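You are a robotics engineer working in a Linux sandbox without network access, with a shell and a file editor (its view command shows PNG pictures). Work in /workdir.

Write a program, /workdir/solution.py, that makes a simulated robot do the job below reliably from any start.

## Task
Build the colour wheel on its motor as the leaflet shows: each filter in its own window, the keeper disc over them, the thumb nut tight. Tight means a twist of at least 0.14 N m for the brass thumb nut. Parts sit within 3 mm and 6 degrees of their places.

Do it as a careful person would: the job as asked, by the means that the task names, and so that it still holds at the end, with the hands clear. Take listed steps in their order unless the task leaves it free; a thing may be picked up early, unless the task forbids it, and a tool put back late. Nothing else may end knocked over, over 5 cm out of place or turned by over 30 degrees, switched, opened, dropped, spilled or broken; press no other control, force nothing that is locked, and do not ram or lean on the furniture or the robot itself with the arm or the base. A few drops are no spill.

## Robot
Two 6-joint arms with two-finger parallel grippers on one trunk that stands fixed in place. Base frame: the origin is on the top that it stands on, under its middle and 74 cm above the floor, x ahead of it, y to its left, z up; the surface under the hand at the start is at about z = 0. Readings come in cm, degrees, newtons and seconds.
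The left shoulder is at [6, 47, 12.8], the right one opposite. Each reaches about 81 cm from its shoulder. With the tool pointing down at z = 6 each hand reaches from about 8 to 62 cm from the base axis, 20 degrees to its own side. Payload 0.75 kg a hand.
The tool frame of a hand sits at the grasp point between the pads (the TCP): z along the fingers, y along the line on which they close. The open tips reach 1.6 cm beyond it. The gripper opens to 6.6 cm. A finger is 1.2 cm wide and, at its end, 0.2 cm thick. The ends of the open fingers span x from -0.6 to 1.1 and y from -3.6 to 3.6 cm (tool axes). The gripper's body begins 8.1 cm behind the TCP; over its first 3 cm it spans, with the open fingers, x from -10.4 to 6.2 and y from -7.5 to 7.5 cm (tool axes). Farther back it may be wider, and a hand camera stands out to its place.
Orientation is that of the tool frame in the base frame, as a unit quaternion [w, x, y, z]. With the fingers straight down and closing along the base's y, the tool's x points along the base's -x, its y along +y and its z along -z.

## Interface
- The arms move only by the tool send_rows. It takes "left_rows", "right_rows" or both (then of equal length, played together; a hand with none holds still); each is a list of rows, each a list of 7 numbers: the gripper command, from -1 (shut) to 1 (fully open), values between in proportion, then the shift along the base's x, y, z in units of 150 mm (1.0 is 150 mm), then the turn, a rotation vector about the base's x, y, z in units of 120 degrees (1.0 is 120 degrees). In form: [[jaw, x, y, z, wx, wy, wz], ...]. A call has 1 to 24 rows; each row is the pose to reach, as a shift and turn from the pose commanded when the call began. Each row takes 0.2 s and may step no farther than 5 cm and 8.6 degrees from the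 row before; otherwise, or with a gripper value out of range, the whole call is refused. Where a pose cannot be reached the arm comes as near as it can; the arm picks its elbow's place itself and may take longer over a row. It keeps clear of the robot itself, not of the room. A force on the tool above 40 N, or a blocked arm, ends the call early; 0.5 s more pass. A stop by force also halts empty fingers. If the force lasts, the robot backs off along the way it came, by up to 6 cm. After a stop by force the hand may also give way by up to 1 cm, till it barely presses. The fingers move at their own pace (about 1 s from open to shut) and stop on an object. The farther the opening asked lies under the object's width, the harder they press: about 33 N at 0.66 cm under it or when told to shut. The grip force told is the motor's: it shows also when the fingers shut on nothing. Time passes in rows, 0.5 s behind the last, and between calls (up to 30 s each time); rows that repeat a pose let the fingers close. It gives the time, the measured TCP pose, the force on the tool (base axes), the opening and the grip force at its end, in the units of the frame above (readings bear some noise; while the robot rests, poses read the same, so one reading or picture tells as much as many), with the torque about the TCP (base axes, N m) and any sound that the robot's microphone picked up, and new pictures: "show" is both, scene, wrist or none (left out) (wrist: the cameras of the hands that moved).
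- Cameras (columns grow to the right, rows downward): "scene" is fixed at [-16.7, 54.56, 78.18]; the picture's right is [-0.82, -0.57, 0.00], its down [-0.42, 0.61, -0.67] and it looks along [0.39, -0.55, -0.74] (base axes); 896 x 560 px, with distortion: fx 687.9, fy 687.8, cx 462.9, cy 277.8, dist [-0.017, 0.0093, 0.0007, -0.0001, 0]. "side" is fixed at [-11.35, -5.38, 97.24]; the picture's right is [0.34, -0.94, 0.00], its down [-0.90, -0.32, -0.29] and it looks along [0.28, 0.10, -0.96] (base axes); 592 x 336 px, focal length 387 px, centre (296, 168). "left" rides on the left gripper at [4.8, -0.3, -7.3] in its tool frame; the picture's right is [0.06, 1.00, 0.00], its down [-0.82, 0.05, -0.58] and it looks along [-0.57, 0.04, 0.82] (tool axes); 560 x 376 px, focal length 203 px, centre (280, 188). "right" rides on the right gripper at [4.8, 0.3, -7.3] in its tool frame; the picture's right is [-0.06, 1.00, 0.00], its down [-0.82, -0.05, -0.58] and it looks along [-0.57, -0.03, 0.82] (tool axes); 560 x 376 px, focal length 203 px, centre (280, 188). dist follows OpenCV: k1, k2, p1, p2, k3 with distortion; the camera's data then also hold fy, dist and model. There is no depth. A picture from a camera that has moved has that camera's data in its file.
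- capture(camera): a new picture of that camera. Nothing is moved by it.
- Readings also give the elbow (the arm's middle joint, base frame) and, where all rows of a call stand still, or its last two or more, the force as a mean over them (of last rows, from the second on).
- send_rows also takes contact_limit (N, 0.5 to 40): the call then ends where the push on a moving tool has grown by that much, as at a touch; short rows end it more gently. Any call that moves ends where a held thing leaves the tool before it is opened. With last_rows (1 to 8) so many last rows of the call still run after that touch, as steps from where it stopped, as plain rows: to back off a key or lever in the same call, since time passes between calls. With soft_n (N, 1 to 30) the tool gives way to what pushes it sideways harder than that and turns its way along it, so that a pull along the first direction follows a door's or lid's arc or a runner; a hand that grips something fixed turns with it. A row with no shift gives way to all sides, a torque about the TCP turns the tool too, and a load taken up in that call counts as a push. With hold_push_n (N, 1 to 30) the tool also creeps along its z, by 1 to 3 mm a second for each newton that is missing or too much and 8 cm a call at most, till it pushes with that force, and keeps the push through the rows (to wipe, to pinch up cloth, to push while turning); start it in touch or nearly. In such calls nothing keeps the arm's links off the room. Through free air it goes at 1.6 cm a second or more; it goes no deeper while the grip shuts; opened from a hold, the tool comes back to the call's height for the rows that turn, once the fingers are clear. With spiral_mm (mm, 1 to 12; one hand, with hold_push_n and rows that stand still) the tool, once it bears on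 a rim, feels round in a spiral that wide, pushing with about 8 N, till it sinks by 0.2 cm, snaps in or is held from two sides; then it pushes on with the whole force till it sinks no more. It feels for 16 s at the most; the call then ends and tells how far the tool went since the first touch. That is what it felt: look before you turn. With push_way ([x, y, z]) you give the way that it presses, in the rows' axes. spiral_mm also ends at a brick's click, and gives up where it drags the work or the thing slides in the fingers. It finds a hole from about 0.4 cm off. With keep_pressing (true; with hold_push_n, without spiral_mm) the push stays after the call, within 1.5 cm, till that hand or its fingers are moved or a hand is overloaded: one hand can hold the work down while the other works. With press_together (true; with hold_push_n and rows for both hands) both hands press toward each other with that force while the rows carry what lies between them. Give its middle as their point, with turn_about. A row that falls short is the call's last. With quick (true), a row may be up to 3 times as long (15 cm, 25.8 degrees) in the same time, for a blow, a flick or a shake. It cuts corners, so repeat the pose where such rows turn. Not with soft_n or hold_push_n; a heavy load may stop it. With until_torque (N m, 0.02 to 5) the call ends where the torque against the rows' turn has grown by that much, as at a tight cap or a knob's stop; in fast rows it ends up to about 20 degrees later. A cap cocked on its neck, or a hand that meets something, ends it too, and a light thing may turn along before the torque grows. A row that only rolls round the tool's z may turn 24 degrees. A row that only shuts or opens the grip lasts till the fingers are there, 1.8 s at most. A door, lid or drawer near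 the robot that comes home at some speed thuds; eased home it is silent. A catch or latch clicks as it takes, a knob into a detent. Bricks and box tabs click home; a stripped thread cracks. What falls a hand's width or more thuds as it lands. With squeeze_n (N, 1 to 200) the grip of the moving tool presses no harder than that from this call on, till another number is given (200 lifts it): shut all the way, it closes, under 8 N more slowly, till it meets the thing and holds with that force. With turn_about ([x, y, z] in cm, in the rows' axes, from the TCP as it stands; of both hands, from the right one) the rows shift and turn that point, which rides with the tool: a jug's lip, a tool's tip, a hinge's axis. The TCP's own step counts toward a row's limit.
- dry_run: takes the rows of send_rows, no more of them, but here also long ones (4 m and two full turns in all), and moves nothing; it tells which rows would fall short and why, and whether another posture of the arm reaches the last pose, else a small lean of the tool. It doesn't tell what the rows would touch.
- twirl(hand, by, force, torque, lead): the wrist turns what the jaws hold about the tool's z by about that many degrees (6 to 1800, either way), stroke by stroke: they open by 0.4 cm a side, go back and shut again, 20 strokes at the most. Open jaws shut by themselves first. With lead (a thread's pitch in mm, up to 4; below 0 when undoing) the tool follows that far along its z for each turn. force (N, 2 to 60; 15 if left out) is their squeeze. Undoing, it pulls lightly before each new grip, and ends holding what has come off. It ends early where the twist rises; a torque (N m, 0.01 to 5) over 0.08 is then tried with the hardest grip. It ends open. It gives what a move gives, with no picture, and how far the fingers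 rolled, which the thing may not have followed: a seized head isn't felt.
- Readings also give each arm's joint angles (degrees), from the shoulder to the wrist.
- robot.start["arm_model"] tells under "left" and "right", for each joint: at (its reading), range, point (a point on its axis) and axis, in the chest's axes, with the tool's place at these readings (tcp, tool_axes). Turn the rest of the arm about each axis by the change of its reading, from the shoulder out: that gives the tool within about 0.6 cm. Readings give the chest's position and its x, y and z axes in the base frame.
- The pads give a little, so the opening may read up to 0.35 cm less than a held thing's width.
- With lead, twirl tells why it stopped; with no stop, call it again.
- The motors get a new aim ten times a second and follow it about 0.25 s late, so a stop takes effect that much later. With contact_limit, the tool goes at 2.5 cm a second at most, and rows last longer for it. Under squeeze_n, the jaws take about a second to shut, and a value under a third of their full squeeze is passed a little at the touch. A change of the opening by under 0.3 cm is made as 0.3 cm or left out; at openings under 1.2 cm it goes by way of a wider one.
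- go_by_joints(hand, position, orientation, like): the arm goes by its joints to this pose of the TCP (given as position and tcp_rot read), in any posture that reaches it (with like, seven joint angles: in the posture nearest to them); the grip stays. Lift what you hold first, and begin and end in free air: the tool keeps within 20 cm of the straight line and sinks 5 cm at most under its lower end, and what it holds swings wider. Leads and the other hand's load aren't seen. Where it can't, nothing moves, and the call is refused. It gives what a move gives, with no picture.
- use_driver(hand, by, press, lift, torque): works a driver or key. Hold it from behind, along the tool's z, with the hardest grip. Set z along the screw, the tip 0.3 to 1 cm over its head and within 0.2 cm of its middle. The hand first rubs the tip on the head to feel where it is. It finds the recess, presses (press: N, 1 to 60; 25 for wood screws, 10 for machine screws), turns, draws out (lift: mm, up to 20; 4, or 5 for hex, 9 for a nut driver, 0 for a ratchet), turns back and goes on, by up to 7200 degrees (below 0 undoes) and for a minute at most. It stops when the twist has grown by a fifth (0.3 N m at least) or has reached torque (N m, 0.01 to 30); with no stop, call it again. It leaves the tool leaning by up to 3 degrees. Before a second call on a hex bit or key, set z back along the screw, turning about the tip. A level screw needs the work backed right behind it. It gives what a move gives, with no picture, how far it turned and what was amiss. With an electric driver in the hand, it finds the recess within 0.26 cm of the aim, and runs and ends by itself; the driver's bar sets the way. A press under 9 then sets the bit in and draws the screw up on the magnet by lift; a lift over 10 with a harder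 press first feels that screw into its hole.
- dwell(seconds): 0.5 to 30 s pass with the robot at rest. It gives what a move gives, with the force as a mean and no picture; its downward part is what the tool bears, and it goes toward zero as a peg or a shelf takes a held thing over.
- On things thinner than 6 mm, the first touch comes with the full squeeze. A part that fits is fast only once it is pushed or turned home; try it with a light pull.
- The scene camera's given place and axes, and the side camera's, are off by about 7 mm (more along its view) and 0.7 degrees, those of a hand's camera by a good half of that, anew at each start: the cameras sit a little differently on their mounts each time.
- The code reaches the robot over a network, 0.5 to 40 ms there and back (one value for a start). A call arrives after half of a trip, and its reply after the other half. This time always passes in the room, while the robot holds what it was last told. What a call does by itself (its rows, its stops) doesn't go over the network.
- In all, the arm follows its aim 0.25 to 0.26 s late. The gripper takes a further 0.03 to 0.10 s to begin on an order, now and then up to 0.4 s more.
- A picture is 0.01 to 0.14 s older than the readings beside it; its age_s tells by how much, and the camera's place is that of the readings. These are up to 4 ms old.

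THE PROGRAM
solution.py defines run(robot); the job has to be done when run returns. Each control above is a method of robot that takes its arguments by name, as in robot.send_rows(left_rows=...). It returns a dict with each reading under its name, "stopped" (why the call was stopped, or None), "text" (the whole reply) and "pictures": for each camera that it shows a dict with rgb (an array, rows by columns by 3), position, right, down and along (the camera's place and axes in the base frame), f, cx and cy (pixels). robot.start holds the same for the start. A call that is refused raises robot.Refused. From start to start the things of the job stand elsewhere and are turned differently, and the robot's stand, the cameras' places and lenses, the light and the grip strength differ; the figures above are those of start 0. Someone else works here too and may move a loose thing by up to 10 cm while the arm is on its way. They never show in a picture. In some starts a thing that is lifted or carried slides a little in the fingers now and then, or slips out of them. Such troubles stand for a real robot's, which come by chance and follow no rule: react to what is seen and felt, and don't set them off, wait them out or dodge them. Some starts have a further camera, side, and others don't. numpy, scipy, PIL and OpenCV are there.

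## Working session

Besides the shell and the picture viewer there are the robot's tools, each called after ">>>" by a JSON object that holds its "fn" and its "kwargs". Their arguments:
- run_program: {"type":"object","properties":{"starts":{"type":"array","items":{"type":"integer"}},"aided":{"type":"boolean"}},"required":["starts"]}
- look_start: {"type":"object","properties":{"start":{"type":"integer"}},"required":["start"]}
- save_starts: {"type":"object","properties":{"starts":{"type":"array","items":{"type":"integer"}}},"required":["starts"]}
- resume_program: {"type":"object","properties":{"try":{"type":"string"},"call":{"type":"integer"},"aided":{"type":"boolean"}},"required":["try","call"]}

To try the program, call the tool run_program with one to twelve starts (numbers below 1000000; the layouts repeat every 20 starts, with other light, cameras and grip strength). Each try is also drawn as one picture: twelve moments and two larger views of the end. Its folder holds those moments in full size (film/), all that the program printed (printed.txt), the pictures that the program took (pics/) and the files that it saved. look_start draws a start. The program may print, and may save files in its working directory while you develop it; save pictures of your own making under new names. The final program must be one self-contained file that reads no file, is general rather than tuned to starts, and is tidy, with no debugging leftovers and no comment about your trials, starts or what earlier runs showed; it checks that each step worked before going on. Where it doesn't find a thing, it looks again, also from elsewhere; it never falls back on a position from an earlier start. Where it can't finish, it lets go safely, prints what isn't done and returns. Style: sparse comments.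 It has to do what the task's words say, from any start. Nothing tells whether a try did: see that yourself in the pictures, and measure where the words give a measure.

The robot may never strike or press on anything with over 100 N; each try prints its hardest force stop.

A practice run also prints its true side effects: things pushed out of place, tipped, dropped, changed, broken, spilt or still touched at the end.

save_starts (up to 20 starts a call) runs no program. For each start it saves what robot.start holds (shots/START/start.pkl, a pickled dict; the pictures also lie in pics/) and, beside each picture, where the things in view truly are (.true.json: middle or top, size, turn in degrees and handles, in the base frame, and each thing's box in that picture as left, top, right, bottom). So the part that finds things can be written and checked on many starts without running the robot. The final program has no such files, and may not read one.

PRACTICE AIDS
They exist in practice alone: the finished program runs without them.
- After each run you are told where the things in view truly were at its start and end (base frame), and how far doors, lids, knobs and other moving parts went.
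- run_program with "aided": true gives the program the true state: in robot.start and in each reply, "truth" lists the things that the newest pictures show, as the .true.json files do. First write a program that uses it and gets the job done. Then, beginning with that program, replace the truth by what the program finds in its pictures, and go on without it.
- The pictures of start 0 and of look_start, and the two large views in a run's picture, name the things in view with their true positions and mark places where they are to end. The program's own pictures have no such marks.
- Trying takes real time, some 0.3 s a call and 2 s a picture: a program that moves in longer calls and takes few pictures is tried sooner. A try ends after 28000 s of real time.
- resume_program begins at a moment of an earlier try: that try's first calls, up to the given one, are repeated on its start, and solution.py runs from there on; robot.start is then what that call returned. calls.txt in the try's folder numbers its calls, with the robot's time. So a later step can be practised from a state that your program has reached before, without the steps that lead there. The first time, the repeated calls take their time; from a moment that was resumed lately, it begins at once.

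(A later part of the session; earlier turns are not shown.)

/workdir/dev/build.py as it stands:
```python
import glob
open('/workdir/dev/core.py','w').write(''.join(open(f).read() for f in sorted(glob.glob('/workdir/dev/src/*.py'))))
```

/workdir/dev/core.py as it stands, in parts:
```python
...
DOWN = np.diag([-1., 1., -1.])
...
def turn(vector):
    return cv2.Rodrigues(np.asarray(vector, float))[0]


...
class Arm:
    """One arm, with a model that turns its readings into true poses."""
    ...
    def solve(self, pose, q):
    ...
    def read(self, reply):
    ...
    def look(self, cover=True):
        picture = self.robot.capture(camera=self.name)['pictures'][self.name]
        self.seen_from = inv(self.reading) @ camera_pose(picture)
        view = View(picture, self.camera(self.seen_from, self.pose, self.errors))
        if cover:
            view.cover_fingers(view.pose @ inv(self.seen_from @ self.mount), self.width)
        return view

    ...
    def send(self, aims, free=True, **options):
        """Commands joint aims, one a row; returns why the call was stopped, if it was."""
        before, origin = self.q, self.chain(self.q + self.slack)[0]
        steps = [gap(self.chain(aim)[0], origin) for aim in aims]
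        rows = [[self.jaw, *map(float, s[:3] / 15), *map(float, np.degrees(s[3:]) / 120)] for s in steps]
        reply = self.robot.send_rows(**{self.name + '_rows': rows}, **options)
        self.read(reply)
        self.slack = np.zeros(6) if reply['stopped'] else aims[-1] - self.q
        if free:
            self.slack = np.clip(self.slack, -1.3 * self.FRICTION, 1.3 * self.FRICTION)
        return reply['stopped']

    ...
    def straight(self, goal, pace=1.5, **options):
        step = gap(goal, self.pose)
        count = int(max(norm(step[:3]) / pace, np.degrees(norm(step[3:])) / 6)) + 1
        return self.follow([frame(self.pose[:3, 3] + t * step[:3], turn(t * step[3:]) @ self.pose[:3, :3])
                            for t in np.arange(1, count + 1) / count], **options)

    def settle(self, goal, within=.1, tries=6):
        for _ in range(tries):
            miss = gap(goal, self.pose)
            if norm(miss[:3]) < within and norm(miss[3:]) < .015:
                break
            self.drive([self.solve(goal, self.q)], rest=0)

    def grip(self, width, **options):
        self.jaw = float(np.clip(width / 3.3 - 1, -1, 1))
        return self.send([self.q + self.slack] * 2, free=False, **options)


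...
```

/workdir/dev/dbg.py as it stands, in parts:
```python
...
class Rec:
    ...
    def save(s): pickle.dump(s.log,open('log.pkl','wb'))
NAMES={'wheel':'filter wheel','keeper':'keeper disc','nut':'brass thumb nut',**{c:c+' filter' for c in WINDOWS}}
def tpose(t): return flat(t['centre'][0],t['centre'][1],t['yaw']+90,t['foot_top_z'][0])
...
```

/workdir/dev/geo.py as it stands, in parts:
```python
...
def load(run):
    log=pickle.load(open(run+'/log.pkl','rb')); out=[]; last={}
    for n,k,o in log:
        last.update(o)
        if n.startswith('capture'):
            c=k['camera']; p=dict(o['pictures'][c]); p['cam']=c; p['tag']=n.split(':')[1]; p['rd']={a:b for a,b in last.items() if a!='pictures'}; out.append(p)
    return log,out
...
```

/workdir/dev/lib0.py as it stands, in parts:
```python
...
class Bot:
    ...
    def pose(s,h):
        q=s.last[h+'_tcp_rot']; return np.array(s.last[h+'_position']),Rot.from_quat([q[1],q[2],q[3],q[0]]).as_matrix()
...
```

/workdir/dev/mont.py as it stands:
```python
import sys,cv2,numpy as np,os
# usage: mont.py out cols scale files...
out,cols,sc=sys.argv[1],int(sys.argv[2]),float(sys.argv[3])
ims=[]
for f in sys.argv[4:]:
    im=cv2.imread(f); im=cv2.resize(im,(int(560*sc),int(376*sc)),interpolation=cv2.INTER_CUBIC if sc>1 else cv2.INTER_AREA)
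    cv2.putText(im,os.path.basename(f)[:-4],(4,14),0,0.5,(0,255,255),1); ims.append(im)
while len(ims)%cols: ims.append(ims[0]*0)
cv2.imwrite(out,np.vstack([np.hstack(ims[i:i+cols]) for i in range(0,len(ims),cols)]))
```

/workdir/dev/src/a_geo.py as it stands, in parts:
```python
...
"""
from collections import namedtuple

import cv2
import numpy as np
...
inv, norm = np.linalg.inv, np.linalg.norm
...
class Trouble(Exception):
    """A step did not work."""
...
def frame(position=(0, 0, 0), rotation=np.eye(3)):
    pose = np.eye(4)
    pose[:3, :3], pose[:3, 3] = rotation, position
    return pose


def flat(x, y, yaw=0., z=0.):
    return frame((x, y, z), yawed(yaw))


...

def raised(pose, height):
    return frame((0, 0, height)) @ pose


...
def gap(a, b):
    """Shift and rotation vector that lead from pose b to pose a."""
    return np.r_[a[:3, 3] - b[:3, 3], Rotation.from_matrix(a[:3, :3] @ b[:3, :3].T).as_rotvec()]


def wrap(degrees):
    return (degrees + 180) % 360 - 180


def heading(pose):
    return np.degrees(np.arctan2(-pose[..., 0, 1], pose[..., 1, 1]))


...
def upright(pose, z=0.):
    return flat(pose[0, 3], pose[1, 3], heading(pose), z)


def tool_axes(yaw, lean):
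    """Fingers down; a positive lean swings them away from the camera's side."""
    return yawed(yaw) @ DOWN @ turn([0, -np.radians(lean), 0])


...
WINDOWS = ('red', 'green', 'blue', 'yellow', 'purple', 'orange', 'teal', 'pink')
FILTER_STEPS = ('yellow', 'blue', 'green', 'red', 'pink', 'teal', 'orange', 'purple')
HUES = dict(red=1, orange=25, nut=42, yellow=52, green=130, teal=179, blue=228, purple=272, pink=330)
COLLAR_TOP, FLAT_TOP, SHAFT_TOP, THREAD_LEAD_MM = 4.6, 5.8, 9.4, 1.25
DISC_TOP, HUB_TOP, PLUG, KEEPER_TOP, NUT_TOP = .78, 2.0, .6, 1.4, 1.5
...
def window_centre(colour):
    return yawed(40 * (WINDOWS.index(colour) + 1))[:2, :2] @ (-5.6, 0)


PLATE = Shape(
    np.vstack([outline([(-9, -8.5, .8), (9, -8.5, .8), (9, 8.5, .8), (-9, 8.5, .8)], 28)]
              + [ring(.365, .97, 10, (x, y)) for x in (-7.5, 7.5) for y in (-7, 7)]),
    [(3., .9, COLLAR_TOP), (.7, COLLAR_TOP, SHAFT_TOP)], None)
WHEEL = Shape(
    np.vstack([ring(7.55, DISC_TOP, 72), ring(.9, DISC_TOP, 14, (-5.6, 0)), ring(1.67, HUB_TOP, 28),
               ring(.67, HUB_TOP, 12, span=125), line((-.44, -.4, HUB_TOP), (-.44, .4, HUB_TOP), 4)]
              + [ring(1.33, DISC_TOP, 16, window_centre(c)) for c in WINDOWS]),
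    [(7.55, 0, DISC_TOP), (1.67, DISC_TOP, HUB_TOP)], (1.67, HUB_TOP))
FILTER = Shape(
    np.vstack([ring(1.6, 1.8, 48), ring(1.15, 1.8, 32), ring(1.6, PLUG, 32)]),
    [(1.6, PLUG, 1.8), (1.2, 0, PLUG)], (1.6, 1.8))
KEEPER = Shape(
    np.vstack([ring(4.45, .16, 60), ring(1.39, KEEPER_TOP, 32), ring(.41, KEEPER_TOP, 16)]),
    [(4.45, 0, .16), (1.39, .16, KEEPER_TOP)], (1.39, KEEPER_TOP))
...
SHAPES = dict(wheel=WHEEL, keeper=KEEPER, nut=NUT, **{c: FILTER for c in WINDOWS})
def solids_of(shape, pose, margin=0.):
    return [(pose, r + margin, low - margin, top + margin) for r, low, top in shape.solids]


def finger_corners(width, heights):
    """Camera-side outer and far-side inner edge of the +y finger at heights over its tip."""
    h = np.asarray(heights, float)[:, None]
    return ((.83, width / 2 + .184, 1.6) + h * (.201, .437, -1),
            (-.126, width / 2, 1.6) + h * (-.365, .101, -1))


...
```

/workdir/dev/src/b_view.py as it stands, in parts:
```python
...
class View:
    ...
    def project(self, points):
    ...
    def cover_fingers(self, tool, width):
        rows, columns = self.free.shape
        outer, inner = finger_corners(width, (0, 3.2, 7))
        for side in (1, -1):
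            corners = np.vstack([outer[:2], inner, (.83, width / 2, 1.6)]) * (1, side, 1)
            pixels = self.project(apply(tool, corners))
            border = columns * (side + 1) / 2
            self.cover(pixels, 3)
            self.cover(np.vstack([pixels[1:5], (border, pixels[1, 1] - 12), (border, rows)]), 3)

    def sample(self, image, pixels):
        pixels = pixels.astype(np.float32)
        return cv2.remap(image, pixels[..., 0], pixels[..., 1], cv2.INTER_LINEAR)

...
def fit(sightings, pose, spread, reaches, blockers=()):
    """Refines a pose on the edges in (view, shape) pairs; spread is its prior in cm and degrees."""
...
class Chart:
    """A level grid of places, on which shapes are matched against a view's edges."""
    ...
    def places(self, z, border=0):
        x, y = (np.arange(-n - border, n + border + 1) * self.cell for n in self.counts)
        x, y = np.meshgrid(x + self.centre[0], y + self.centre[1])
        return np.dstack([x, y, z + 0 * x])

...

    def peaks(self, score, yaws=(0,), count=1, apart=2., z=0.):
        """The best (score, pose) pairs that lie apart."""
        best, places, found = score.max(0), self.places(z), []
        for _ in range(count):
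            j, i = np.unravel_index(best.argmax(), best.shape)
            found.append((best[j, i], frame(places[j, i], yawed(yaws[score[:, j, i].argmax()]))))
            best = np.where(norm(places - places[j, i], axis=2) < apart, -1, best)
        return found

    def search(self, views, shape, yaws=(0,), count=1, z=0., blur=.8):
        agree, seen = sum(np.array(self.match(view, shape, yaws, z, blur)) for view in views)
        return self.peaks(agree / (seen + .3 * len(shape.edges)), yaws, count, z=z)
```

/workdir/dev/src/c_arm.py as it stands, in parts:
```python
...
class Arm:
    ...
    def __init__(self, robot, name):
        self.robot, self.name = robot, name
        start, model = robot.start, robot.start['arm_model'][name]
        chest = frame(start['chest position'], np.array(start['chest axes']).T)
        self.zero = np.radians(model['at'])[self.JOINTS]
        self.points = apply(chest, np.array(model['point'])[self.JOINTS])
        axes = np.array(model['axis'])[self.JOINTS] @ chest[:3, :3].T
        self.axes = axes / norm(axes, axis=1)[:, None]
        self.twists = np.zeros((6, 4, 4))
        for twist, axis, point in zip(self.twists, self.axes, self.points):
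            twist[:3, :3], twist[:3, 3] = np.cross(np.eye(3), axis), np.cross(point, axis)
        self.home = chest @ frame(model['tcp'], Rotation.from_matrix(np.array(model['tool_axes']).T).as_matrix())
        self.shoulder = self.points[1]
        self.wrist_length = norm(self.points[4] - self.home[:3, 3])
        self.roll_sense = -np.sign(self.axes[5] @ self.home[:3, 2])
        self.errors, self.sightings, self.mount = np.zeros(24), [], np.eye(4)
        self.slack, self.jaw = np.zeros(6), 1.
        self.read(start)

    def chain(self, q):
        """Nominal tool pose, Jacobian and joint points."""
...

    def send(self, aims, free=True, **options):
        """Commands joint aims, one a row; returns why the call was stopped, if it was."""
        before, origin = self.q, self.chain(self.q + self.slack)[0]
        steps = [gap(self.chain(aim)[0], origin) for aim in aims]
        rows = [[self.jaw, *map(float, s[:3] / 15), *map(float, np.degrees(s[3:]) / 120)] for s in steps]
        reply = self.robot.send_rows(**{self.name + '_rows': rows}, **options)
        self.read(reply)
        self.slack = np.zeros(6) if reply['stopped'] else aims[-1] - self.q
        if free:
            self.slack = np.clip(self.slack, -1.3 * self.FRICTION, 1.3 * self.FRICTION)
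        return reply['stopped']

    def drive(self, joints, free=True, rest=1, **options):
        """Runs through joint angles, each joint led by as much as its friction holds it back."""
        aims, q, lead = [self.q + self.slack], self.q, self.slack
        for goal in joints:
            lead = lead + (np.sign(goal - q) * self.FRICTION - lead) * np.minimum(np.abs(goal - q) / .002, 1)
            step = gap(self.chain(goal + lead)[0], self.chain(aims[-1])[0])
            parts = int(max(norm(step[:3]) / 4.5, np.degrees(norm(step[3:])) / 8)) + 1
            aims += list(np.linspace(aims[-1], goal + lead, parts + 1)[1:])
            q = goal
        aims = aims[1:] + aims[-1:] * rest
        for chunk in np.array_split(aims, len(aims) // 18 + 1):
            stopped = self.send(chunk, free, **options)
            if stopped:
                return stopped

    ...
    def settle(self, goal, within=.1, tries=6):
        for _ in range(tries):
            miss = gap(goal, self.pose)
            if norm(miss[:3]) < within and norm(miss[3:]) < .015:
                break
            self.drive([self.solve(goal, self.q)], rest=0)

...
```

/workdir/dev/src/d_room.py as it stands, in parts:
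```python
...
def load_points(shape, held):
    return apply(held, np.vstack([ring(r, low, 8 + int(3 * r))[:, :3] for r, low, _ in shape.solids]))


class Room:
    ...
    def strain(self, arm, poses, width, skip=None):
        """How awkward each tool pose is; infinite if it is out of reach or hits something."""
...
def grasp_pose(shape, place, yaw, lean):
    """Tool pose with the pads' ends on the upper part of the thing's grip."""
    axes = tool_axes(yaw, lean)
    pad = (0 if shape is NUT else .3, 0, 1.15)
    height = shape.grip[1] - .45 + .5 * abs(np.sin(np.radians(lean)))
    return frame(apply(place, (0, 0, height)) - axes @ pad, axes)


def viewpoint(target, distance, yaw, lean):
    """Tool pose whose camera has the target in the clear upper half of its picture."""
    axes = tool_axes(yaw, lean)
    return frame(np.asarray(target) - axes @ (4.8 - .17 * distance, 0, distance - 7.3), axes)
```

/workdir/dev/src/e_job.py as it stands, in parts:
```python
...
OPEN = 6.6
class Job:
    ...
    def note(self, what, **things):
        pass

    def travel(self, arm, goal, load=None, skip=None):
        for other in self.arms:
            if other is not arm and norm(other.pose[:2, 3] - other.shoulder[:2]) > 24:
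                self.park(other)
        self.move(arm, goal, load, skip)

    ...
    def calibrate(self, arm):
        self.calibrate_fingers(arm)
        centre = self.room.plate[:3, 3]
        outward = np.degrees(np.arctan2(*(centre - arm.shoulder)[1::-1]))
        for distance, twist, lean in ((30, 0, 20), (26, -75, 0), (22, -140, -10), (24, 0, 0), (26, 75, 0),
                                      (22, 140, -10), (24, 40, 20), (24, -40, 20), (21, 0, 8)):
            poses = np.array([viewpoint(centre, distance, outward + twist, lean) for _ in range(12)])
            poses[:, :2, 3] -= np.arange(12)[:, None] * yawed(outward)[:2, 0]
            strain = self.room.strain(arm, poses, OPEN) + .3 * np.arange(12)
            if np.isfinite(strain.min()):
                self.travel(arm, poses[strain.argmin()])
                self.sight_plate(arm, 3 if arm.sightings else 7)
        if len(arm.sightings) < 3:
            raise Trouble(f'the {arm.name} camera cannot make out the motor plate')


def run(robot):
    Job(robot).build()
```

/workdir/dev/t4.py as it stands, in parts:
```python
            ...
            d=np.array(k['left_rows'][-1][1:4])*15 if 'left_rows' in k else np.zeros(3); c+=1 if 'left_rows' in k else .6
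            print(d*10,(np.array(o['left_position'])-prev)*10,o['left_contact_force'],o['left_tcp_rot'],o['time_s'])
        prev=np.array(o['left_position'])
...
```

View /workdir/dev/a.png

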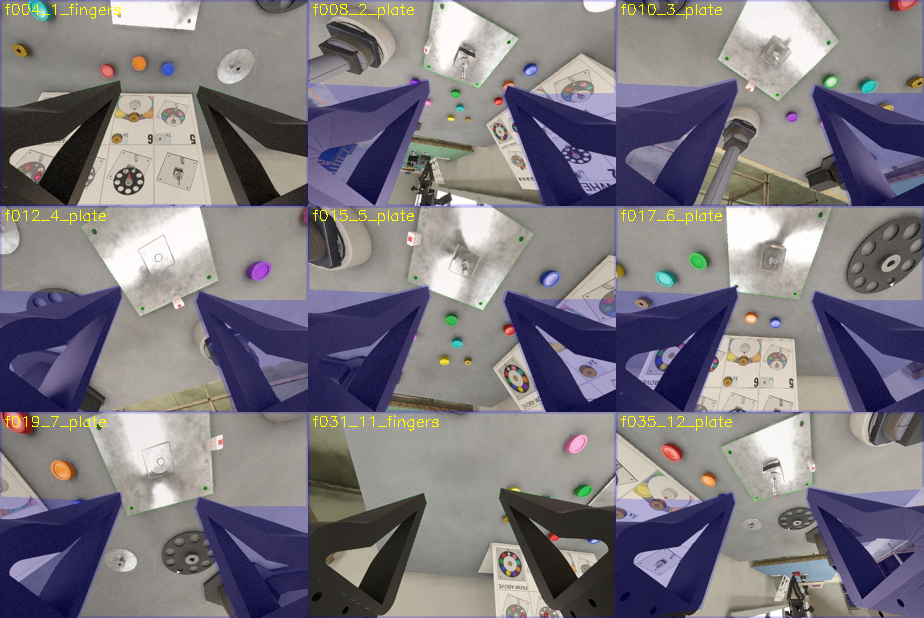

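```bash
cd /workdir; python - <<'E'
import re
p='dev/src/b_view.py'; s=open(p).read()
s=s.replace("""    def sample(self, image, pixels):""","""    @cached_property
    def hsv(self):
        \"\"\"Hue, saturation and value, with the grey of the scene taken as neutral.\"\"\"
        rgb = cv2.GaussianBlur(self.rgb.astype(np.float32), (0, 0), .7)
        top, low = rgb.max(2), rgb.min(2)
        grey = (self.free > 0) & (low > .7 * top) & (low > 35) & (top < 245)
        white = np.median(rgb[grey] / top[grey, None], 0) if grey.sum() > 500 else 1
        return cv2.cvtColor(np.float32(rgb / white), cv2.COLOR_RGB2HSV)

    def tint(self, name):
        \"\"\"How much each pixel has the colour of that part.\"\"\"
        hue, saturation, value = np.moveaxis(self.hsv, 2, 0)
        others = np.min([np.abs(wrap(hue - h)) for other, h in HUES.items()
                         if other != name and {other, name} != {'nut', 'yellow'}], 0)
        off = np.abs(wrap(hue - HUES[name]))
        return np.float32(np.clip((others - off) / 8 + .5, 0, 1) * np.clip((26 - off) / 10, 0, 1)
                          * np.clip((saturation - .2) / .15, 0, 1) * np.clip((value - 25) / 20, 0, 1))

    def sample(self, image, pixels):""")
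s=s.replace("""    def peaks(self, score""","""    def stain(self, view, name, z=0.):
        \"\"\"How well a blob of that part's colour and size fits each place, and how well it is seen.\"\"\"
        size, bare = (1.1, 1.75) if name == 'nut' else (1.5, 2.3)
        border = int((bare + .6) / self.cell) + 1
        pixels = view.project(self.places(z + 1.15, border))
        free = np.float32(view.sample(view.free, pixels))
        layers = np.dstack([view.sample(view.tint(name), pixels) * free, free])
        radius = np.hypot(*np.mgrid[-border:border + 1, -border:border + 1]) * self.cell
        inner, outer = (cv2.filter2D(layers, -1, zone / zone.sum())[border:-border, border:-border]
                        for zone in (radius <= size, (radius >= bare) & (radius <= bare + .6)))
        return inner[None, ..., 0] - outer[..., 0] * inner[..., 1], inner[None, ..., 1]

    def peaks(self, score""")
s=s.replace("finger_corners(width, (0, 3.2, 7))","finger_corners(width, (0, 3.8, 7))").replace("pixels[1, 1] - 12","pixels[1, 1] - 8")
open(p,'w').write(s)
p='dev/src/a_geo.py'; s=open(p).read()
s=s.replace("from collections import namedtuple\n","from collections import namedtuple\nfrom functools import cached_property\n")
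open(p,'w').write(s)
p='dev/src/d_room.py'; s=open(p).read()
s=s.replace("4.8 - .17 * distance","4.8 - .21 * distance")
open(p,'w').write(s)
p='dev/src/e_job.py'; s=open(p).read()
s=s.replace("""

def run(robot):""","""
    # ------------------------------------------------------------ finding

    def blockers(self, skip=None):
        solids = [s for name, pose in self.room.parts.items() if name != skip
                  for s in solids_of(SHAPES[name], pose, .1)]
        return solids + solids_of(PLATE, self.room.plate)[1:]

    def guesses(self, views, name, chart, yaws=(0,), count=1):
        if name not in HUES:
            return chart.search(views, SHAPES[name], yaws, count)
        score, seen = sum(np.array(chart.stain(view, name)) for view in views)
        return chart.peaks(score / (seen + .3), yaws, count)

    def locate(self, arm, name, radius, any_yaw=False):
        \"\"\"Measures a part that lies on the table near where it was last seen.\"\"\"
        view, shape, last = arm.look(), SHAPES[name], self.room.parts[name]
        yaws = (0,) if name != 'wheel' else np.arange(0, 360, 2.5) if any_yaw else heading(last) + np.arange(-6, 7, 2)
        for score, guess in self.guesses([view], name, Chart(last[:2, 3], radius, .2 if any_yaw else .1), yaws, 2):
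            found = fit([(view, shape)], guess, (.3, .3, .2, .5, .5, 3), (4, 3, 2, 2))
            self.note('locate ' + name, sightings=[(view, shape)], found=found, score=score)
            if score > .25 and found.share > .5:
                self.room.parts[name] = upright(found.pose, found.pose[2, 3])
                return True
        return False

    def in_hand(self, arm, name, held):
        \"\"\"Pose of the part in the tool frame.\"\"\"
        view, shape = arm.look(), SHAPES[name]
        found = fit([(view, shape)], arm.pose @ held, (.3, .3, .2, 3, 3, 3), (6, 4, 3, 2, 2))
        new = inv(arm.pose) @ found.pose
        self.note('held ' + name, sightings=[(view, shape)], found=found, change=gap(new, held) * np.repeat([1, 57.3], 3), width=arm.width)
        if found.share < .5:
            raise Trouble(f'the {name} is not in the hand as expected')
        return new, view

    # ------------------------------------------------------------ handling

    def jaws(self, name):
        return 2 * SHAPES[name].grip[0] + 1.3

    def rate(self, arm, name, place, yaws, lean, width, rise):
        poses = np.array([grasp_pose(SHAPES[name], place, yaw, lean) for yaw in yaws])
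        above = self.room.strain(arm, raised(poses, rise), width, name)
        return self.room.strain(arm, poses, width, name) + np.where(np.isfinite(above), 0, np.inf)

    def plan(self, arm, name, source, target):
        \"\"\"Cost, yaw and lean of the best grasp with which this arm can both take and put the part.\"\"\"
        yaws, best = np.arange(0, 360, 7.5), (np.inf, 0, 0)
        for lean in (0, 6, -6, 12, -12, 18, -18, 24, -24):
            take = self.rate(arm, name, source, yaws, lean, self.jaws(name), 2)
            put = self.rate(arm, name, target, yaws + heading(target) - heading(source), lean,
                            self.jaws(name) - .6, 5 if name not in WINDOWS else 2)
            cost = take + (put if name == 'wheel' else put.min()) + (abs(lean) / 12) ** 1.5
            best = min(best, (cost.min(), yaws[cost.argmin()], lean))
        return best

    def take(self, arm, name, yaw, lean):
        shape, parts = SHAPES[name], self.room.parts
        if arm.width < OPEN - .3:
            arm.grip(OPEN)
        self.travel(arm, raised(grasp_pose(shape, parts[name], yaw, lean), 4.5))
        if not self.locate(arm, name, 4):
            raise Trouble(f'the {name} is not where it was')
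        arm.jaw = self.jaws(name) / 3.3 - 1
        arm.straight(raised(grasp_pose(shape, parts[name], yaw, lean), 1.5), 1.)
        if not self.locate(arm, name, 1):
            raise Trouble(f'the {name} is not where it was')
        goal = grasp_pose(shape, parts[name], yaw, lean)
        arm.settle(raised(goal, 1.2), .2)
        arm.straight(raised(goal, .1), .4)
        arm.settle(goal, .12)
        self.note('grasp', miss=gap(arm.pose, goal) * np.repeat([1, 57.3], 3))
        arm.grip(0)
        held = inv(arm.pose) @ parts[name]
        held[1, 3] = 0
        if abs(arm.width - 2 * shape.grip[0] + .15) > .4:
            raise Trouble(f'the grasp of the {name} missed')
        arm.straight(raised(arm.pose, 2.5), .8)
        return self.in_hand(arm, name, held)[0]


def run(robot):""")
open(p,'w').write(s)
E
python dev/build.py
cat > solution.py <<'E'
import sys
sys.path.insert(0,'/workdir/dev')
from dbg import *
class J(Noting,Job): pass
def run(robot):
    r=Rec(robot); j=J(r); T=r.truth
    try:
        j.room.plate=tpose(T['motor plate']); l=T['colour wheel leaflet']; j.room.leaflet=tpose(l)@frame((-9.65,0,0))
        for n,t in NAMES.items():
            if t in T: j.room.parts[n]=tpose(T[t])
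        a=j.arms[0]; j.calibrate(a)
        W=j.room.parts['wheel']
        j.travel(a,viewpoint(W[:3,3],24,-50,0)); j.locate(a,'wheel',6,True)
        target=raised(j.room.plate,COLLAR_TOP)
        cost,yaw,lean=j.plan(a,'wheel',j.room.parts['wheel'],target); print(cost,yaw,lean)
        held=j.take(a,'wheel',yaw,lean)
        goal=target@inv(held)
        j.travel(a,raised(goal,6),load_points(WHEEL,held),'wheel')
        held,view=j.in_hand(a,'wheel',held); goal=target@inv(held)
        def rep(t): print(t,gap(inv(target)@a.pose@held,np.eye(4))*np.repeat([1,57.3],3),r.log[-1][2].get('left_contact_force'),np.degrees(a.slack))
        aim=frame(target[:3,0]*-.1)@goal
        a.settle(raised(aim,5.3)); rep('above')
        a.straight(raised(aim,3.8),.4,free=False); rep('in'); j.in_hand(a,'wheel',held)
        a.straight(raised(goal,1.7),.5,free=False); rep('lower'); a.settle(raised(goal,1.6),.07); rep('settled'); j.in_hand(a,'wheel',held)
        a.straight(raised(goal,-.3),.4,free=False); rep('down'); j.in_hand(a,'wheel',held)
        a.grip(4.6); a.straight(raised(a.pose,6)); a.look()
    finally: r.save()
E
```

```text
(no output)
```

>>> {"fn": "run_program", "kwargs": {"starts": [0], "aided": true}}

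```text
start 0: the program ran to its end; ended at 77 s after 56 calls; force stops 0; side effects: none; picture: runs/008_start0/film.png
truly, at the start (base frame, cm): filter wheel middle [18.6, 29.0, 1.0], turned 142.0 degrees; red filter middle [39.6, -5.9, 0.9], turned -25.0 degrees; green filter middle [24.0, -9.0, 0.9], turned -131.0 degrees; blue filter middle [38.3, 8.9, 0.9], turned -57.0 degrees; yellow filter middle [28.3, -26.6, 0.9], turned -161.0 degrees; purple filter middle [10.7, -9.9, 0.9], turned 168.0 degrees; orange filter middle [37.3, 1.9, 0.9], turned -56.0 degrees; teal filter middle [28.7, -16.5, 0.9], turned 21.0 degrees; pink filter middle [15.7, -18.7, 0.9], turned 103.0 degrees; keeper disc middle [37.2, 26.3, 0.7], turned -12.0 degrees; brass thumb nut middle [36.1, -24.3, 0.8], turned 69.0 degrees; motor plate middle [21.0, 5.0, 4.7], turned -90.0 degrees; colour wheel leaflet middle [55.8, -3.8, 13.3], turned -88.0 degrees
truly, at the end (base frame, cm): filter wheel middle [21.0, 5.0, 5.6], turned -90.0 degrees; red filter middle [39.6, -5.9, 0.9], turned -25.0 degrees; green filter middle [24.0, -9.0, 0.9], turned -131.0 degrees; blue filter middle [38.3, 8.9, 0.9], turned -57.0 degrees; yellow filter middle [28.3, -26.6, 0.9], turned -161.0 degrees; purple filter middle [10.7, -9.9, 0.9], turned 168.0 degrees; orange filter middle [37.3, 1.9, 0.9], turned -56.0 degrees; teal filter middle [28.7, -16.5, 0.9], turned 21.0 degrees; pink filter middle [15.7, -18.7, 0.9], turned 103.0 degrees; keeper disc middle [37.2, 26.3, 0.7], turned -12.0 degrees; brass thumb nut middle [36.1, -24.3, 0.8], turned 69.0 degrees; motor plate middle [21.0, 5.0, 4.7], turned -90.0 degrees; colour wheel leaflet middle [55.8, -3.8, 13.3], turned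 -88.0 degrees
[4] fingers: share 1.00 n 140 at [ 0.05  0.49 -0.39] yaw 0.6 tilt 0.4 
[8] plate: share 0.97 n 143 at [21.29  4.3  -0.01] yaw -0.1 tilt 1.6 
[10] plate: share 0.98 n 123 at [20.97  5.03  0.03] yaw -0.2 tilt 0.6 
[12] plate: share 0.98 n 110 at [20.95  4.94  0.01] yaw -0.0 tilt 0.1 
[15] plate: share 0.98 n 116 at [21.03  5.04  0.04] yaw 0.1 tilt 0.1 
[17] plate: share 1.00 n 108 at [20.97  5.08 -0.  ] yaw -0.0 tilt 0.4 
[19] plate: share 0.97 n 104 at [21.03  5.01 -0.01] yaw 0.0 tilt 0.4 
[22] plate: share 0.96 n 117 at [21.02  4.97  0.02] yaw -0.1 tilt 0.2 
[25] plate: share 0.88 n 111 at [21.    5.02  0.06] yaw 0.0 tilt 0.2 
[27] plate: share 0.95 n 105 at [21.    5.03  0.02] yaw -0.0 tilt 0.2 
[29] locate wheel: share 0.83 n 214 at [18.58 29.05  0.05] yaw -128.3 tilt 0.2 score=0.5400000214576721
0.09033138285042011 232.5 0
[31] locate wheel: share 0.89 n 194 at [18.56 29.07  0.04] yaw -128.5 tilt 0.2 score=0.5400000214576721
[33] locate wheel: share 0.85 n 156 at [18.57 29.05  0.05] yaw -128.4 tilt 0.1 score=0.5099999904632568
[35] grasp: miss=[-0.05 -0.02  0.    0.24  0.08 -0.4 ]
[38] held wheel: share 0.81 n 124 at [18.53 29.07  2.53] yaw -128.3 tilt 0.2 change=[-0.    0.03  0.01 -0.01  0.12 -0.08] width=3.16
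[41] held wheel: share 0.83 n 128 at [20.8   5.    9.72] yaw -0.1 tilt 2.2 change=[ 0.03 -0.09 -0.02 -0.14  0.1   0.03] width=3.16
above [-0.14  0.05  5.23  0.23  0.16  0.37] [-0.1, 0.7, -6.3] [ 0.19 -0.77 -0.29  0.22 -0.02 -0.13]
in [-0.12 -0.03  3.76  0.03  0.07  0.1 ] [0.7, -1.1, 3.0] [ 0.19  0.56  0.4  -0.1  -0.2  -0.29]
[47] held wheel: share 0.81 n 124 at [20.88  4.96  8.35] yaw 0.1 tilt 0.1 change=[ 0.01 -0.02  0.01  0.09 -0.05 -0.05] width=3.16
lower [ 0.08  0.09  1.56 -0.05 -0.17 -0.07] [1.4, -3.3, 2.0] [-0.02  0.73 -0.08 -0.02  0.26 -0.12]
settled [-0.04  0.04  1.6  -0.07  0.01  0.23] [-2.6, 8.8, -1.3] [ 0.15  0.78 -0.43  0.25  0.22 -0.26]
[51] held wheel: share 0.79 n 122 at [20.99  5.02  6.2 ] yaw 0.2 tilt 0.2 change=[-0.03 -0.02 -0.01  0.16 -0.11  0.01] width=3.16
down [-0.   -0.01  0.08 -0.24 -0.08 -0.18] [-2.1, 3.1, 6.5] [ 0.07  1.09  0.4   0.1  -0.43 -0.02]
[53] held wheel: share 0.77 n 119 at [20.99  5.02  4.65] yaw -0.1 tilt 0.3 change=[ 0.01  0.02  0.02  0.02 -0.02 -0.05] width=3.16
```

```bash
cd /workdir; cat > dev/t11.py <<'E'
import sys; sys.path.insert(0,'dev')
from dbg import *
log=pickle.load(open(sys.argv[1]+'/log.pkl','rb')); h=sys.argv[2]
class R: start=log[0][2]
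a=Arm(R,h); C=frame(a.reading[:3,3],DOWN); print(a.reading)
for i,(n,k,o) in enumerate(log):
    if n=='send_rows' and h+'_rows' in k:
        r=np.array(k[h+'_rows'][-1]); C=frame(C[:3,3]+r[1:4]*15,turn(np.radians(r[4:]*120))@C[:3,:3]); q0=a.q; a.read(o)
        print(i,len(k[h+'_rows']),'slack',np.degrees(a.solve(C,a.q)-a.q),'dq',np.degrees(a.q-q0).round(1),'cart',gap(C,a.reading)*np.repeat([1,57.3],3))
E
python dev/t11.py runs/008_start0 left; grep -m3 -A12 "" runs/008_start0/calls.txt | head -20
```

```text
[[-1.    0.01 -0.01 34.87]
 [ 0.01  1.    0.01  5.09]
 [ 0.01  0.01 -1.   21.57]
 [ 0.    0.    0.    1.  ]]
1 2 slack [-0.   -1.31  2.29  0.02 -1.82  0.32] dq [-0.   0.   0.  -0.  -0.2 -0. ] cart [-0.04  0.05  0.01 -0.69 -0.46  0.34]
3 2 slack [ 0.   -1.32  2.29  0.04 -1.7   0.32] dq [-0.   0.  -0.  -0.  -0.1 -0. ] cart [-0.07  0.08  0.02 -0.57 -0.34  0.34]
6 10 slack [ 0.09 -1.47  1.95 -0.13 -2.21  0.17] dq [  8.2 -27.7  43.8  -4.4 -25.1 -27.5] cart [-0.1   0.13  0.1  -1.57 -0.91 -0.08]
7 9 slack [ 0.38 -0.8   1.63 -0.46 -2.08  0.79] dq [  6.  -21.5  27.2   5.6 -17.6 -29.1] cart [-0.11  0.05 -0.3  -1.1  -0.59  0.35]
9 15 slack [ 0.31 -0.11  0.9  -0.25 -2.    0.32] dq [  0.7  31.5 -35.5  -1.8  24.5 -73.6] cart [-0.04 -0.38 -0.38 -1.01 -0.69 -0.02]
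11 13 slack [ 0.03 -1.19  1.63 -0.1  -2.46  0.27] dq [  6.4  -6.6  17.9  -7.3 -18.3 -57.3] cart [-0.02 -0.05  0.12 -2.01 -0.47 -0.13]
13 12 slack [-0.06  0.21  0.43 -0.21 -1.73  0.75] dq [ -2.2   6.7 -11.9   2.4  13.8  69.6] cart [ 0.22 -0.38 -0.39 -1.07 -0.54  0.57]
14 12 slack [-0.14 -1.19  0.59 -0.02 -1.73  0.51] dq [-2.9  0.6 -3.1  3.7  1.  64.4] cart [ 0.2  -0.23  0.64 -2.19 -0.8   0.6 ]
16 15 slack [ 0.32 -0.96  0.58 -0.23 -1.26  0.88] dq [ 1.  -0.1 -5.2 -1.   4.6 75.7] cart [-0.13 -0.18  0.46 -1.53 -0.78  0.53]
18 13 slack [-0.42 -0.82  1.15  0.77 -1.96 -0.01] dq [ -5.7  -8.1  20.5   7.2 -19.4  57.9] cart [ 0.13 -0.09  0.09 -1.74  0.05  0.79]
20 12 slack [-0.18 -0.88  1.04  0.15 -1.68 -0.14] dq [  8.8   2.2  -3.9 -11.1   8.8 -38.6] cart [ 0.08 -0.05  0.11 -1.52 -0.17 -0.12]
21 12 slack [-0.02 -0.54  1.   -0.37 -1.82  0.63] dq [  8.5  -9.8  14.  -11.5 -15.4 -36.9] cart [ 0.04 -0.12 -0.04 -1.43 -0.2  -0.05]
23 10 slack [ 0.06 -0.62  1.23 -0.27 -2.09  0.24] dq [-14.3  -4.3   5.3  19.7  -9.4 -64.2] cart [ 0.07 -0.03 -0.07 -1.36 -0.63  0.03]
24 10 slack [ 0.12  0.27  0.64  0.16 -2.1  -0.11] dq [-12.4   3.9  -4.3  16.1   8.7 -55.2] cart [ 0.19 -0.35 -0.41 -0.91 -0.64  0.45]
26 12 slack [ 0.19  0.56 -0.02 -0.5  -1.28  0.88] dq [ 14.    9.1  -9.6 -19.5   3.4  60.7] cart [ 0.15 -0.43 -0.34 -0.64 -0.52  0.47]
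28 12 slack [-0.22 -0.18  1.32 -0.04 -1.6   0.42] dq [-14.2 -37.1  31.9   0.3  12.4   6.3] cart [ 0.06  0.1  -0.6  -0.35 -0.23  0.6 ]
30 16 slack [ 0.19  1.2   1.13 -0.18 -2.94  0.08] dq [ -0.9   8.8  13.2   0.9 -20.7 -78. ] cart [ 0.06 -0.14 -0.94 -0.47 -0.43 -0.29]
32 4 slack [ 0.45  1.95  0.79 -0.57 -3.1   0.74] dq [ 0.3  3.8  3.5 -0.  -8.2 -0.2] cart [ 0.08 -0.2  -1.05 -0.14 -0.48 -0.14]
34 1 slack [ 0.48  1.66  0.88 -0.68 -2.92  1.14] dq [ 0.2  0.8  0.1 -0.3 -1.   0.1] cart [ 0.04 -0.12 -0.96 -0.06 -0.48  0.16]
35 4 slack [ 0.26  1.75  0.87 -0.55 -3.07  1.26] dq [ 0.3  1.9  0.9 -0.3 -2.8  0.3] cart [ 0.07 -0.09 -0.98 -0.2  -0.46  0.53]
36 2 slack [ 0.25  1.75  0.7  -0.54 -2.87  0.87] dq [ 0.  -0.   0.2 -0.  -0.2  0.4] cart [ 0.1  -0.13 -0.92 -0.2  -0.46  0.17]
37 5 slack [ 0.24  0.41  0.4  -0.25 -2.73  0.74] dq [ 0.1 -4.  -2.4 -0.   6.5  0. ] cart [ 0.31 -0.55 -0.3  -1.57 -1.1   0.28]
39 13 slack [ 0.36  0.94 -0.27 -0.23 -1.35  0.7 ] dq [  9.8  15.4 -32.4  -0.2  18.   77.9] cart [ 0.09 -0.61 -0.44 -0.51 -0.41  0.22]
40 12 slack [-0.    0.48  0.19  0.11 -1.35  0.26] dq [  4.   19.5 -27.2  -0.    8.2  64. ] cart [ 0.08 -0.36 -0.48 -0.64 -0.06  0.22]
42 1 slack [-0.3  -0.96  1.03  0.32 -1.87 -0.01] dq [ 0.   0.   1.2  0.2 -2.1  0. ] cart [ 0.18 -0.12  0.23 -1.82 -0.34  0.3 ]
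43 1 slack [-0.16 -0.9   0.49  0.28 -1.27  0.22] dq [-0.5 -1.5  1.4  0.3 -1.1 -0.5] cart [ 0.1  -0.2   0.47 -1.69 -0.27  0.4 ]
44 1 slack [ 0.14 -0.89 -0.15  0.27 -1.22  0.62] dq [-0.  -0.  -0.   0.   0.4 -0. ] cart [-0.03 -0.54  0.79 -2.3  -0.52  0.51]
45 1 slack [ 0.12 -0.88 -0.01  0.19 -1.47  0.23] dq [ 0.1 -0.  -0.5  0.1  0.3  0.5] cart [ 0.02 -0.55  0.72 -2.34 -0.61  0.12]
46 5 slack [ 0.1   0.44  0.66 -0.13 -1.62  0.07] dq [ 0.   0.7  1.8 -0.  -2.7 -0.2] cart [ 0.03 -0.22 -0.67 -0.47 -0.28 -0.08]
48 6 slack [-0.1   0.63  0.17 -0.05 -1.17  0.24] dq [-0.2  1.1  2.7 -0.2 -3.9 -0.3] cart [ 0.17 -0.21 -0.57 -0.33 -0.14  0.34]
49 1 slack [ 0.08  0.69 -0.4   0.34 -1.02  0.07] dq [-0.  -0.   0.   0.   0.   0.5] cart [ 0.   -0.54 -0.33 -0.76  0.02  0.08]
50 1 slack [ 0.07  0.67 -0.52  0.25 -0.93 -0.12] dq [ 0.1  0.  -0.1  0.1  0.1 -0.2] cart [ 0.06 -0.55 -0.26 -0.82 -0.08 -0.12]
52 6 slack [-0.02  0.97  0.33  0.1  -1.58  0.11] dq [-0.   1.   1.5 -0.  -2.7 -0.4] cart [ 0.07 -0.25 -0.91 -0.26 -0.    0.15]
54 2 slack [-0.    0.97  0.33 -0.01 -1.59  0.19] dq [-0.   0.  -0.   0.1  0.  -0.1] cart [ 0.09 -0.24 -0.91 -0.26 -0.12  0.15]
55 5 slack [ 0.06 -1.02  0.15  0.04 -1.28  0.23] dq [ 0.  -3.1 -7.3 -0.  10.4 -0. ] cart [ 0.06 -0.37  0.75 -2.02 -0.64  0.15]
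1 1.4 s send_rows
2 1.4 s capture
3 3.3 s send_rows
4 3.3 s capture
5 5.9 s send_rows
6 8.4 s send_rows
7 10.8 s send_rows
8 10.8 s capture
9 14.4 s send_rows
10 14.4 s capture
11 17.6 s send_rows
12 17.6 s capture
13 20.6 s send_rows
14 23.6 s send_rows
15 23.6 s capture
```

```bash
cd /workdir; python - <<'E'
p='dev/src/c_arm.py'; s=open(p).read()
s=s.replace("""        self.slack, self.jaw = np.zeros(6), 1.
        self.read(start)
""","""        self.slack, self.droop, self.jaw = np.zeros(6), np.zeros(6), 1.
        self.read(start)
        self.add_droop(gap(frame(rotation=tool_axes(heading(self.reading), 0)), self.reading)[3:].clip(-.03, .03))
""")
old=s[s.index("    def send(self"):s.index("    def drive(")]
s=s.replace(old,'''    def add_droop(self, rotation):
        """The hand hangs a little askew of its command; the wrist's aims allow for that."""
        self.droop[3:] += np.linalg.solve(self.chain(self.q)[1][3:, 3:], rotation)

    def send(self, aims, free=True, **options):
        """Commands joint aims, one a row; returns why the call was stopped, if it was."""
        origin = self.chain(self.q + self.slack + self.droop)[0]
        steps = [gap(self.chain(aim + self.droop)[0], origin) for aim in aims]
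        rows = [[self.jaw, *map(float, s[:3] / 15), *map(float, np.degrees(s[3:]) / 120)] for s in steps]
        reply = self.robot.send_rows(**{self.name + '_rows': rows}, **options)
        self.read(reply)
        self.slack = np.zeros(6) if reply['stopped'] else aims[-1] - self.q
        if free:
            excess = self.slack - np.clip(self.slack, -1.2 * self.FRICTION, 1.2 * self.FRICTION)
            self.slack -= excess
            self.add_droop(self.chain(self.q)[1][3:] @ excess)
        return reply['stopped']

''')
s=s.replace("""            if norm(miss[:3]) < within and norm(miss[3:]) < .015:
                break
""","""            if norm(miss[:3] * (1, 1, .4)) < within and norm(miss[3:]) < .015:
                break
""")
open(p,'w').write(s)
p='dev/src/a_geo.py'; s=open(p).read()
s=s.replace("""def raised(pose, height):
    return frame((0, 0, height)) @ pose
""","""def raised(pose, height):
    return frame((0, 0, height)) @ pose
""")
open(p,'w').write(s)
p='dev/src/e_job.py'; s=open(p).read()
s=s.replace("""

def run(robot):""","""
    def seat(self, name):
        \"\"\"Where the part belongs.\"\"\"
        if name in WINDOWS:
            return self.room.parts['wheel'] @ frame((*window_centre(name), DISC_TOP - PLUG))
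        return raised(self.room.plate, COLLAR_TOP + dict(wheel=0, keeper=HUB_TOP, nut=HUB_TOP + KEEPER_TOP)[name])

    def put_pose(self, arm, name, held, target, rise):
        \"\"\"The best tool pose that has the held part at the target, turned any way.\"\"\"
        yaws = (0,) if name == 'wheel' else np.arange(0, 360, 5)
        poses = np.array([target @ flat(0, 0, yaw) @ inv(held) for yaw in yaws])
        cost = self.room.strain(arm, poses, self.jaws(name) - .6, name)
        cost += np.where(np.isfinite(self.room.strain(arm, raised(poses, rise), arm.width, name)), 0, np.inf)
        if not np.isfinite(cost.min()):
            raise Trouble(f'the {arm.name} arm cannot put the {name} in its place')
        return poses[cost.argmin()]

    def sight_wheel(self, view, blockers=()):
        sightings, blockers = [(view, WHEEL)], self.blockers('wheel') + list(blockers)
        found = fit(sightings, self.room.parts['wheel'], (.15, .15, .1, .5, .5, 2), (7, 5, 3, 2, 2), blockers)
        self.note('wheel', sightings=sightings, found=found, blockers=blockers)
        if found.share > .5:
            self.room.parts['wheel'] = upright(found.pose, found.pose[2, 3])

    def lower(self, arm, goal, entry, depth):
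        \"\"\"Lowers from just over the entry to that height over the goal; returns how far short it stays.\"\"\"
        arm.straight(raised(goal, entry + .4), .6)
        arm.settle(raised(goal, entry + .3), .06)
        self.note('above', miss=gap(arm.pose, goal) * np.repeat([1, 57.3], 3))
        arm.straight(raised(goal, depth - .25), .3, free=False)
        self.note('below', miss=gap(arm.pose, goal) * np.repeat([1, 57.3], 3))
        return arm.pose[2, 3] - goal[2, 3] - depth

    def release(self, arm, name, held):
        self.room.parts[name] = upright(arm.pose @ held, (arm.pose @ held)[2, 3])
        arm.grip(self.jaws(name) - .6)
        arm.straight(raised(arm.pose, 3), .8)

    def fit_filter(self, arm, name, held):
        goal = self.put_pose(arm, name, held, self.seat(name), 2)
        self.travel(arm, raised(goal, 2.4), load_points(FILTER, held), name)
        held, view = self.in_hand(arm, name, held)
        self.sight_wheel(view, solids_of(FILTER, arm.pose @ held, .15))
        goal = flat(*self.seat(name)[:2, 3], heading(goal @ held), self.seat(name)[2, 3]) @ inv(held)
        short = self.lower(arm, goal, PLUG, 0)
        self.release(arm, name, held)
        return short


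def run(robot):""")
open(p,'w').write(s)
E
python dev/build.py
cat > solution.py <<'E'
import sys
sys.path.insert(0,'/workdir/dev')
from dbg import *
class J(Noting,Job): pass
def run(robot):
    r=Rec(robot); j=J(r); T=r.truth
    try:
        j.room.plate=tpose(T['motor plate']); l=T['colour wheel leaflet']; j.room.leaflet=tpose(l)@frame((-9.65,0,0))
        for a in j.arms[::-1]: j.calibrate(a)
        for n,t in NAMES.items():
            if t in T: j.room.parts[n]=tpose(T[t])
        W=j.room.parts['wheel']
        j.travel(a,viewpoint(W[:3,3],24,-50,0)); j.locate(a,'wheel',6,True)
        target=j.seat('wheel')
        cost,yaw,lean=j.plan(a,'wheel',j.room.parts['wheel'],target); print(cost,yaw,lean)
        held=j.take(a,'wheel',yaw,lean)
        goal=target@inv(held)
        j.travel(a,raised(goal,6),load_points(WHEEL,held),'wheel')
        held,view=j.in_hand(a,'wheel',held); goal=target@inv(held)
        print(j.lower(a,frame(target[:3,0]*-.1)@goal,4.8,4.0))
        print(j.lower(a,goal,1.2,0))
        j.release(a,'wheel',held)
        for name in FILTER_STEPS:
            (cost,yaw,lean),a=min(((j.plan(a,name,j.room.parts[name],j.seat(name)),a) for a in j.arms),key=lambda x:x[0]); print(name,a.name,cost,yaw,lean)
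            held=j.take(a,name,yaw,lean)
            j.fit_filter(a,name,held)
        name='keeper'
        (cost,yaw,lean),a=min(((j.plan(a,name,j.room.parts[name],j.seat(name)),a) for a in j.arms),key=lambda x:x[0]); print(name,a.name,cost,yaw,lean)
        held=j.take(a,name,yaw,lean)
        goal=j.put_pose(a,name,held,j.seat(name),4)
        j.travel(a,raised(goal,4),load_points(KEEPER,held),name)
        held,view=j.in_hand(a,name,held); goal=j.put_pose(a,name,held,j.seat(name),4)
        print(j.lower(a,goal,2.8,2.0)); j.in_hand(a,name,held)
        a.straight(raised(goal,-.25),.4,free=False); print(gap(a.pose,goal)); j.in_hand(a,name,held)
        j.release(a,name,held); a.look()
    except Trouble as e: print('TROUBLE',e)
    finally: r.save()
E
```

```text
(no output)
```

>>> {"fn": "run_program", "kwargs": {"starts": [0], "aided": true}}

```text
start 0: the program ran to its end; ended at 162 s after 108 calls; force stops 0; side effects: none; picture: runs/009_start0/film.png
truly, at the start (base frame, cm): filter wheel middle [18.6, 29.0, 1.0], turned 142.0 degrees; red filter middle [39.6, -5.9, 0.9], turned -25.0 degrees; green filter middle [24.0, -9.0, 0.9], turned -131.0 degrees; blue filter middle [38.3, 8.9, 0.9], turned -57.0 degrees; yellow filter middle [28.3, -26.6, 0.9], turned -161.0 degrees; purple filter middle [10.7, -9.9, 0.9], turned 168.0 degrees; orange filter middle [37.3, 1.9, 0.9], turned -56.0 degrees; teal filter middle [28.7, -16.5, 0.9], turned 21.0 degrees; pink filter middle [15.7, -18.7, 0.9], turned 103.0 degrees; keeper disc middle [37.2, 26.3, 0.7], turned -12.0 degrees; brass thumb nut middle [36.1, -24.3, 0.8], turned 69.0 degrees; motor plate middle [21.0, 5.0, 4.7], turned -90.0 degrees; colour wheel leaflet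 middle [55.8, -3.8, 13.3], turned -88.0 degrees
truly, at the end (base frame, cm): filter wheel middle [21.0, 5.0, 5.6], turned -90.0 degrees; red filter middle [39.6, -5.9, 0.9], turned -25.0 degrees; green filter middle [24.0, -9.0, 0.9], turned -131.0 degrees; blue filter middle [38.3, 8.9, 0.9], turned -57.0 degrees; yellow filter middle [26.3, 3.0, 5.6], turned 179.0 degrees; purple filter middle [10.7, -9.9, 0.9], turned 168.0 degrees; orange filter middle [37.3, 1.9, 0.9], turned -56.0 degrees; teal filter middle [28.7, -16.5, 0.9], turned 21.0 degrees; pink filter middle [15.7, -18.7, 0.9], turned 103.0 degrees; keeper disc middle [37.2, 26.3, 0.7], turned -12.0 degrees; brass thumb nut middle [36.1, -24.3, 0.8], turned 69.0 degrees; motor plate middle [21.0, 5.0, 4.7], turned -90.0 degrees; colour wheel leaflet middle [55.8, -3.8, 13.3], turned -88.0 degrees
] plate: share 0.97 n 122 at [20.92  4.99  0.04] yaw -0.1 tilt 0.6 
[38] plate: share 0.98 n 109 at [20.97  4.94  0.02] yaw 0.0 tilt 0.3 
[41] plate: share 0.97 n 115 at [21.03  5.03  0.01] yaw 0.0 tilt 0.2 
[43] plate: share 0.99 n 122 at [20.92  5.02 -0.  ] yaw -0.0 tilt 0.1 
[45] plate: share 0.97 n 107 at [20.98  4.99  0.01] yaw -0.1 tilt 0.4 
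[48] plate: share 0.97 n 116 at [21.07  4.96 -0.01] yaw -0.0 tilt 0.3 
[51] plate: share 0.84 n 110 at [21.    5.06 -0.  ] yaw 0.0 tilt 0.2 
[53] plate: share 0.95 n 106 at [21.05  5.03  0.03] yaw 0.0 tilt 0.1 
[55] locate wheel: share 0.82 n 211 at [18.54 29.03  0.07] yaw -128.5 tilt 0.1 score=0.5299999713897705
0.09062268855029673 232.5 0
[57] locate wheel: share 0.91 n 202 at [18.58 29.    0.1 ] yaw -128.3 tilt 0.2 score=0.5299999713897705
[59] locate wheel: share 0.85 n 157 at [18.58 28.96  0.06] yaw -128.3 tilt 0.2 score=0.5199999809265137
[61] grasp: miss=[-0.08  0.07  0.01 -0.32 -0.17 -0.23]
[64] held wheel: share 0.83 n 127 at [18.47 29.12  2.6 ] yaw -128.3 tilt 0.2 change=[ 0.02  0.02 -0.06 -0.11  0.12 -0.07] width=3.16
[67] held wheel: share 0.81 n 125 at [20.72  5.03  9.88] yaw 0.1 tilt 1.0 change=[ 0.07 -0.07  0.05 -0.02 -0.02  0.02] width=3.16
[74] above: miss=[ 0.07  0.01  5.14  0.07 -0.03 -0.13]
[75] below: miss=[-0.01 -0.1   3.82 -0.07 -0.17 -0.07]
-0.18275717024269955
[78] above: miss=[ 0.06 -0.    1.48 -0.18 -0.08 -0.05]
[79] below: miss=[-0.01  0.01  0.05 -0.03 -0.06  0.01]
0.048894540131428244
yellow right 2.1721275475909922 45.0 0
[84] locate yellow: share 0.91 n 86 at [ 28.44 -26.68   0.2 ] yaw -0.0 tilt 0.2 score=0.7699999809265137
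[86] locate yellow: share 0.85 n 79 at [ 28.46 -26.65   0.16] yaw -0.0 tilt 0.1 score=0.7699999809265137
[88] grasp: miss=[-0.07 -0.02  0.    0.22 -0.12 -0.07]
[91] held yellow: share 0.63 n 48 at [ 28.45 -26.75   2.59] yaw 0.1 tilt 1.0 change=[-0.03  0.02  0.05  0.44 -0.69  0.  ] width=3.04
[93] held yellow: share 0.82 n 61 at [26.27  3.11  6.09] yaw -20.2 tilt 1.6 change=[-0.   -0.01  0.09 -0.67  1.03 -0.  ] width=3.04
[93] wheel: share 0.89 n 78 at [20.96  5.01  4.63] yaw 0.1 tilt 0.1 
[100] above: miss=[0.04 0.15 1.28 0.52 0.04 0.03]
[101] below: miss=[ 0.09 -0.09 -0.16  0.24 -0.32  0.03]
blue left 2.162092722447917 277.5 0
[108] locate blue: share 0.31 n 29 at [38.25  8.41  0.01] yaw -0.0 tilt 0.1 score=0.7699999809265137
[108] locate blue: share 0.13 n 12 at [38.3  10.51 -0.05] yaw 0.0 tilt 0.0 score=0.17000000178813934
TROUBLE the blue is not where it was
```

```bash
cd /workdir; ls runs/009_start0/*.jpg | tail -12; python dev/mont.py dev/a.png 2 .8 runs/009_start0/f108_*.jpg runs/009_start0/f093_*.jpg runs/009_start0/f091*.jpg runs/009_start0/f086*.jpg
```

```text
runs/009_start0/f055_21_locate_wheel.jpg
runs/009_start0/f057_22_locate_wheel.jpg
runs/009_start0/f059_23_locate_wheel.jpg
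runs/009_start0/f064_24_held_wheel.jpg
runs/009_start0/f067_25_held_wheel.jpg
runs/009_start0/f084_26_locate_yellow.jpg
runs/009_start0/f086_27_locate_yellow.jpg
runs/009_start0/f091_28_held_yellow.jpg
runs/009_start0/f093_29_held_yellow.jpg
runs/009_start0/f093_30_wheel.jpg
runs/009_start0/f108_31_locate_blue.jpg
runs/009_start0/f108_32_locate_blue.jpg
```

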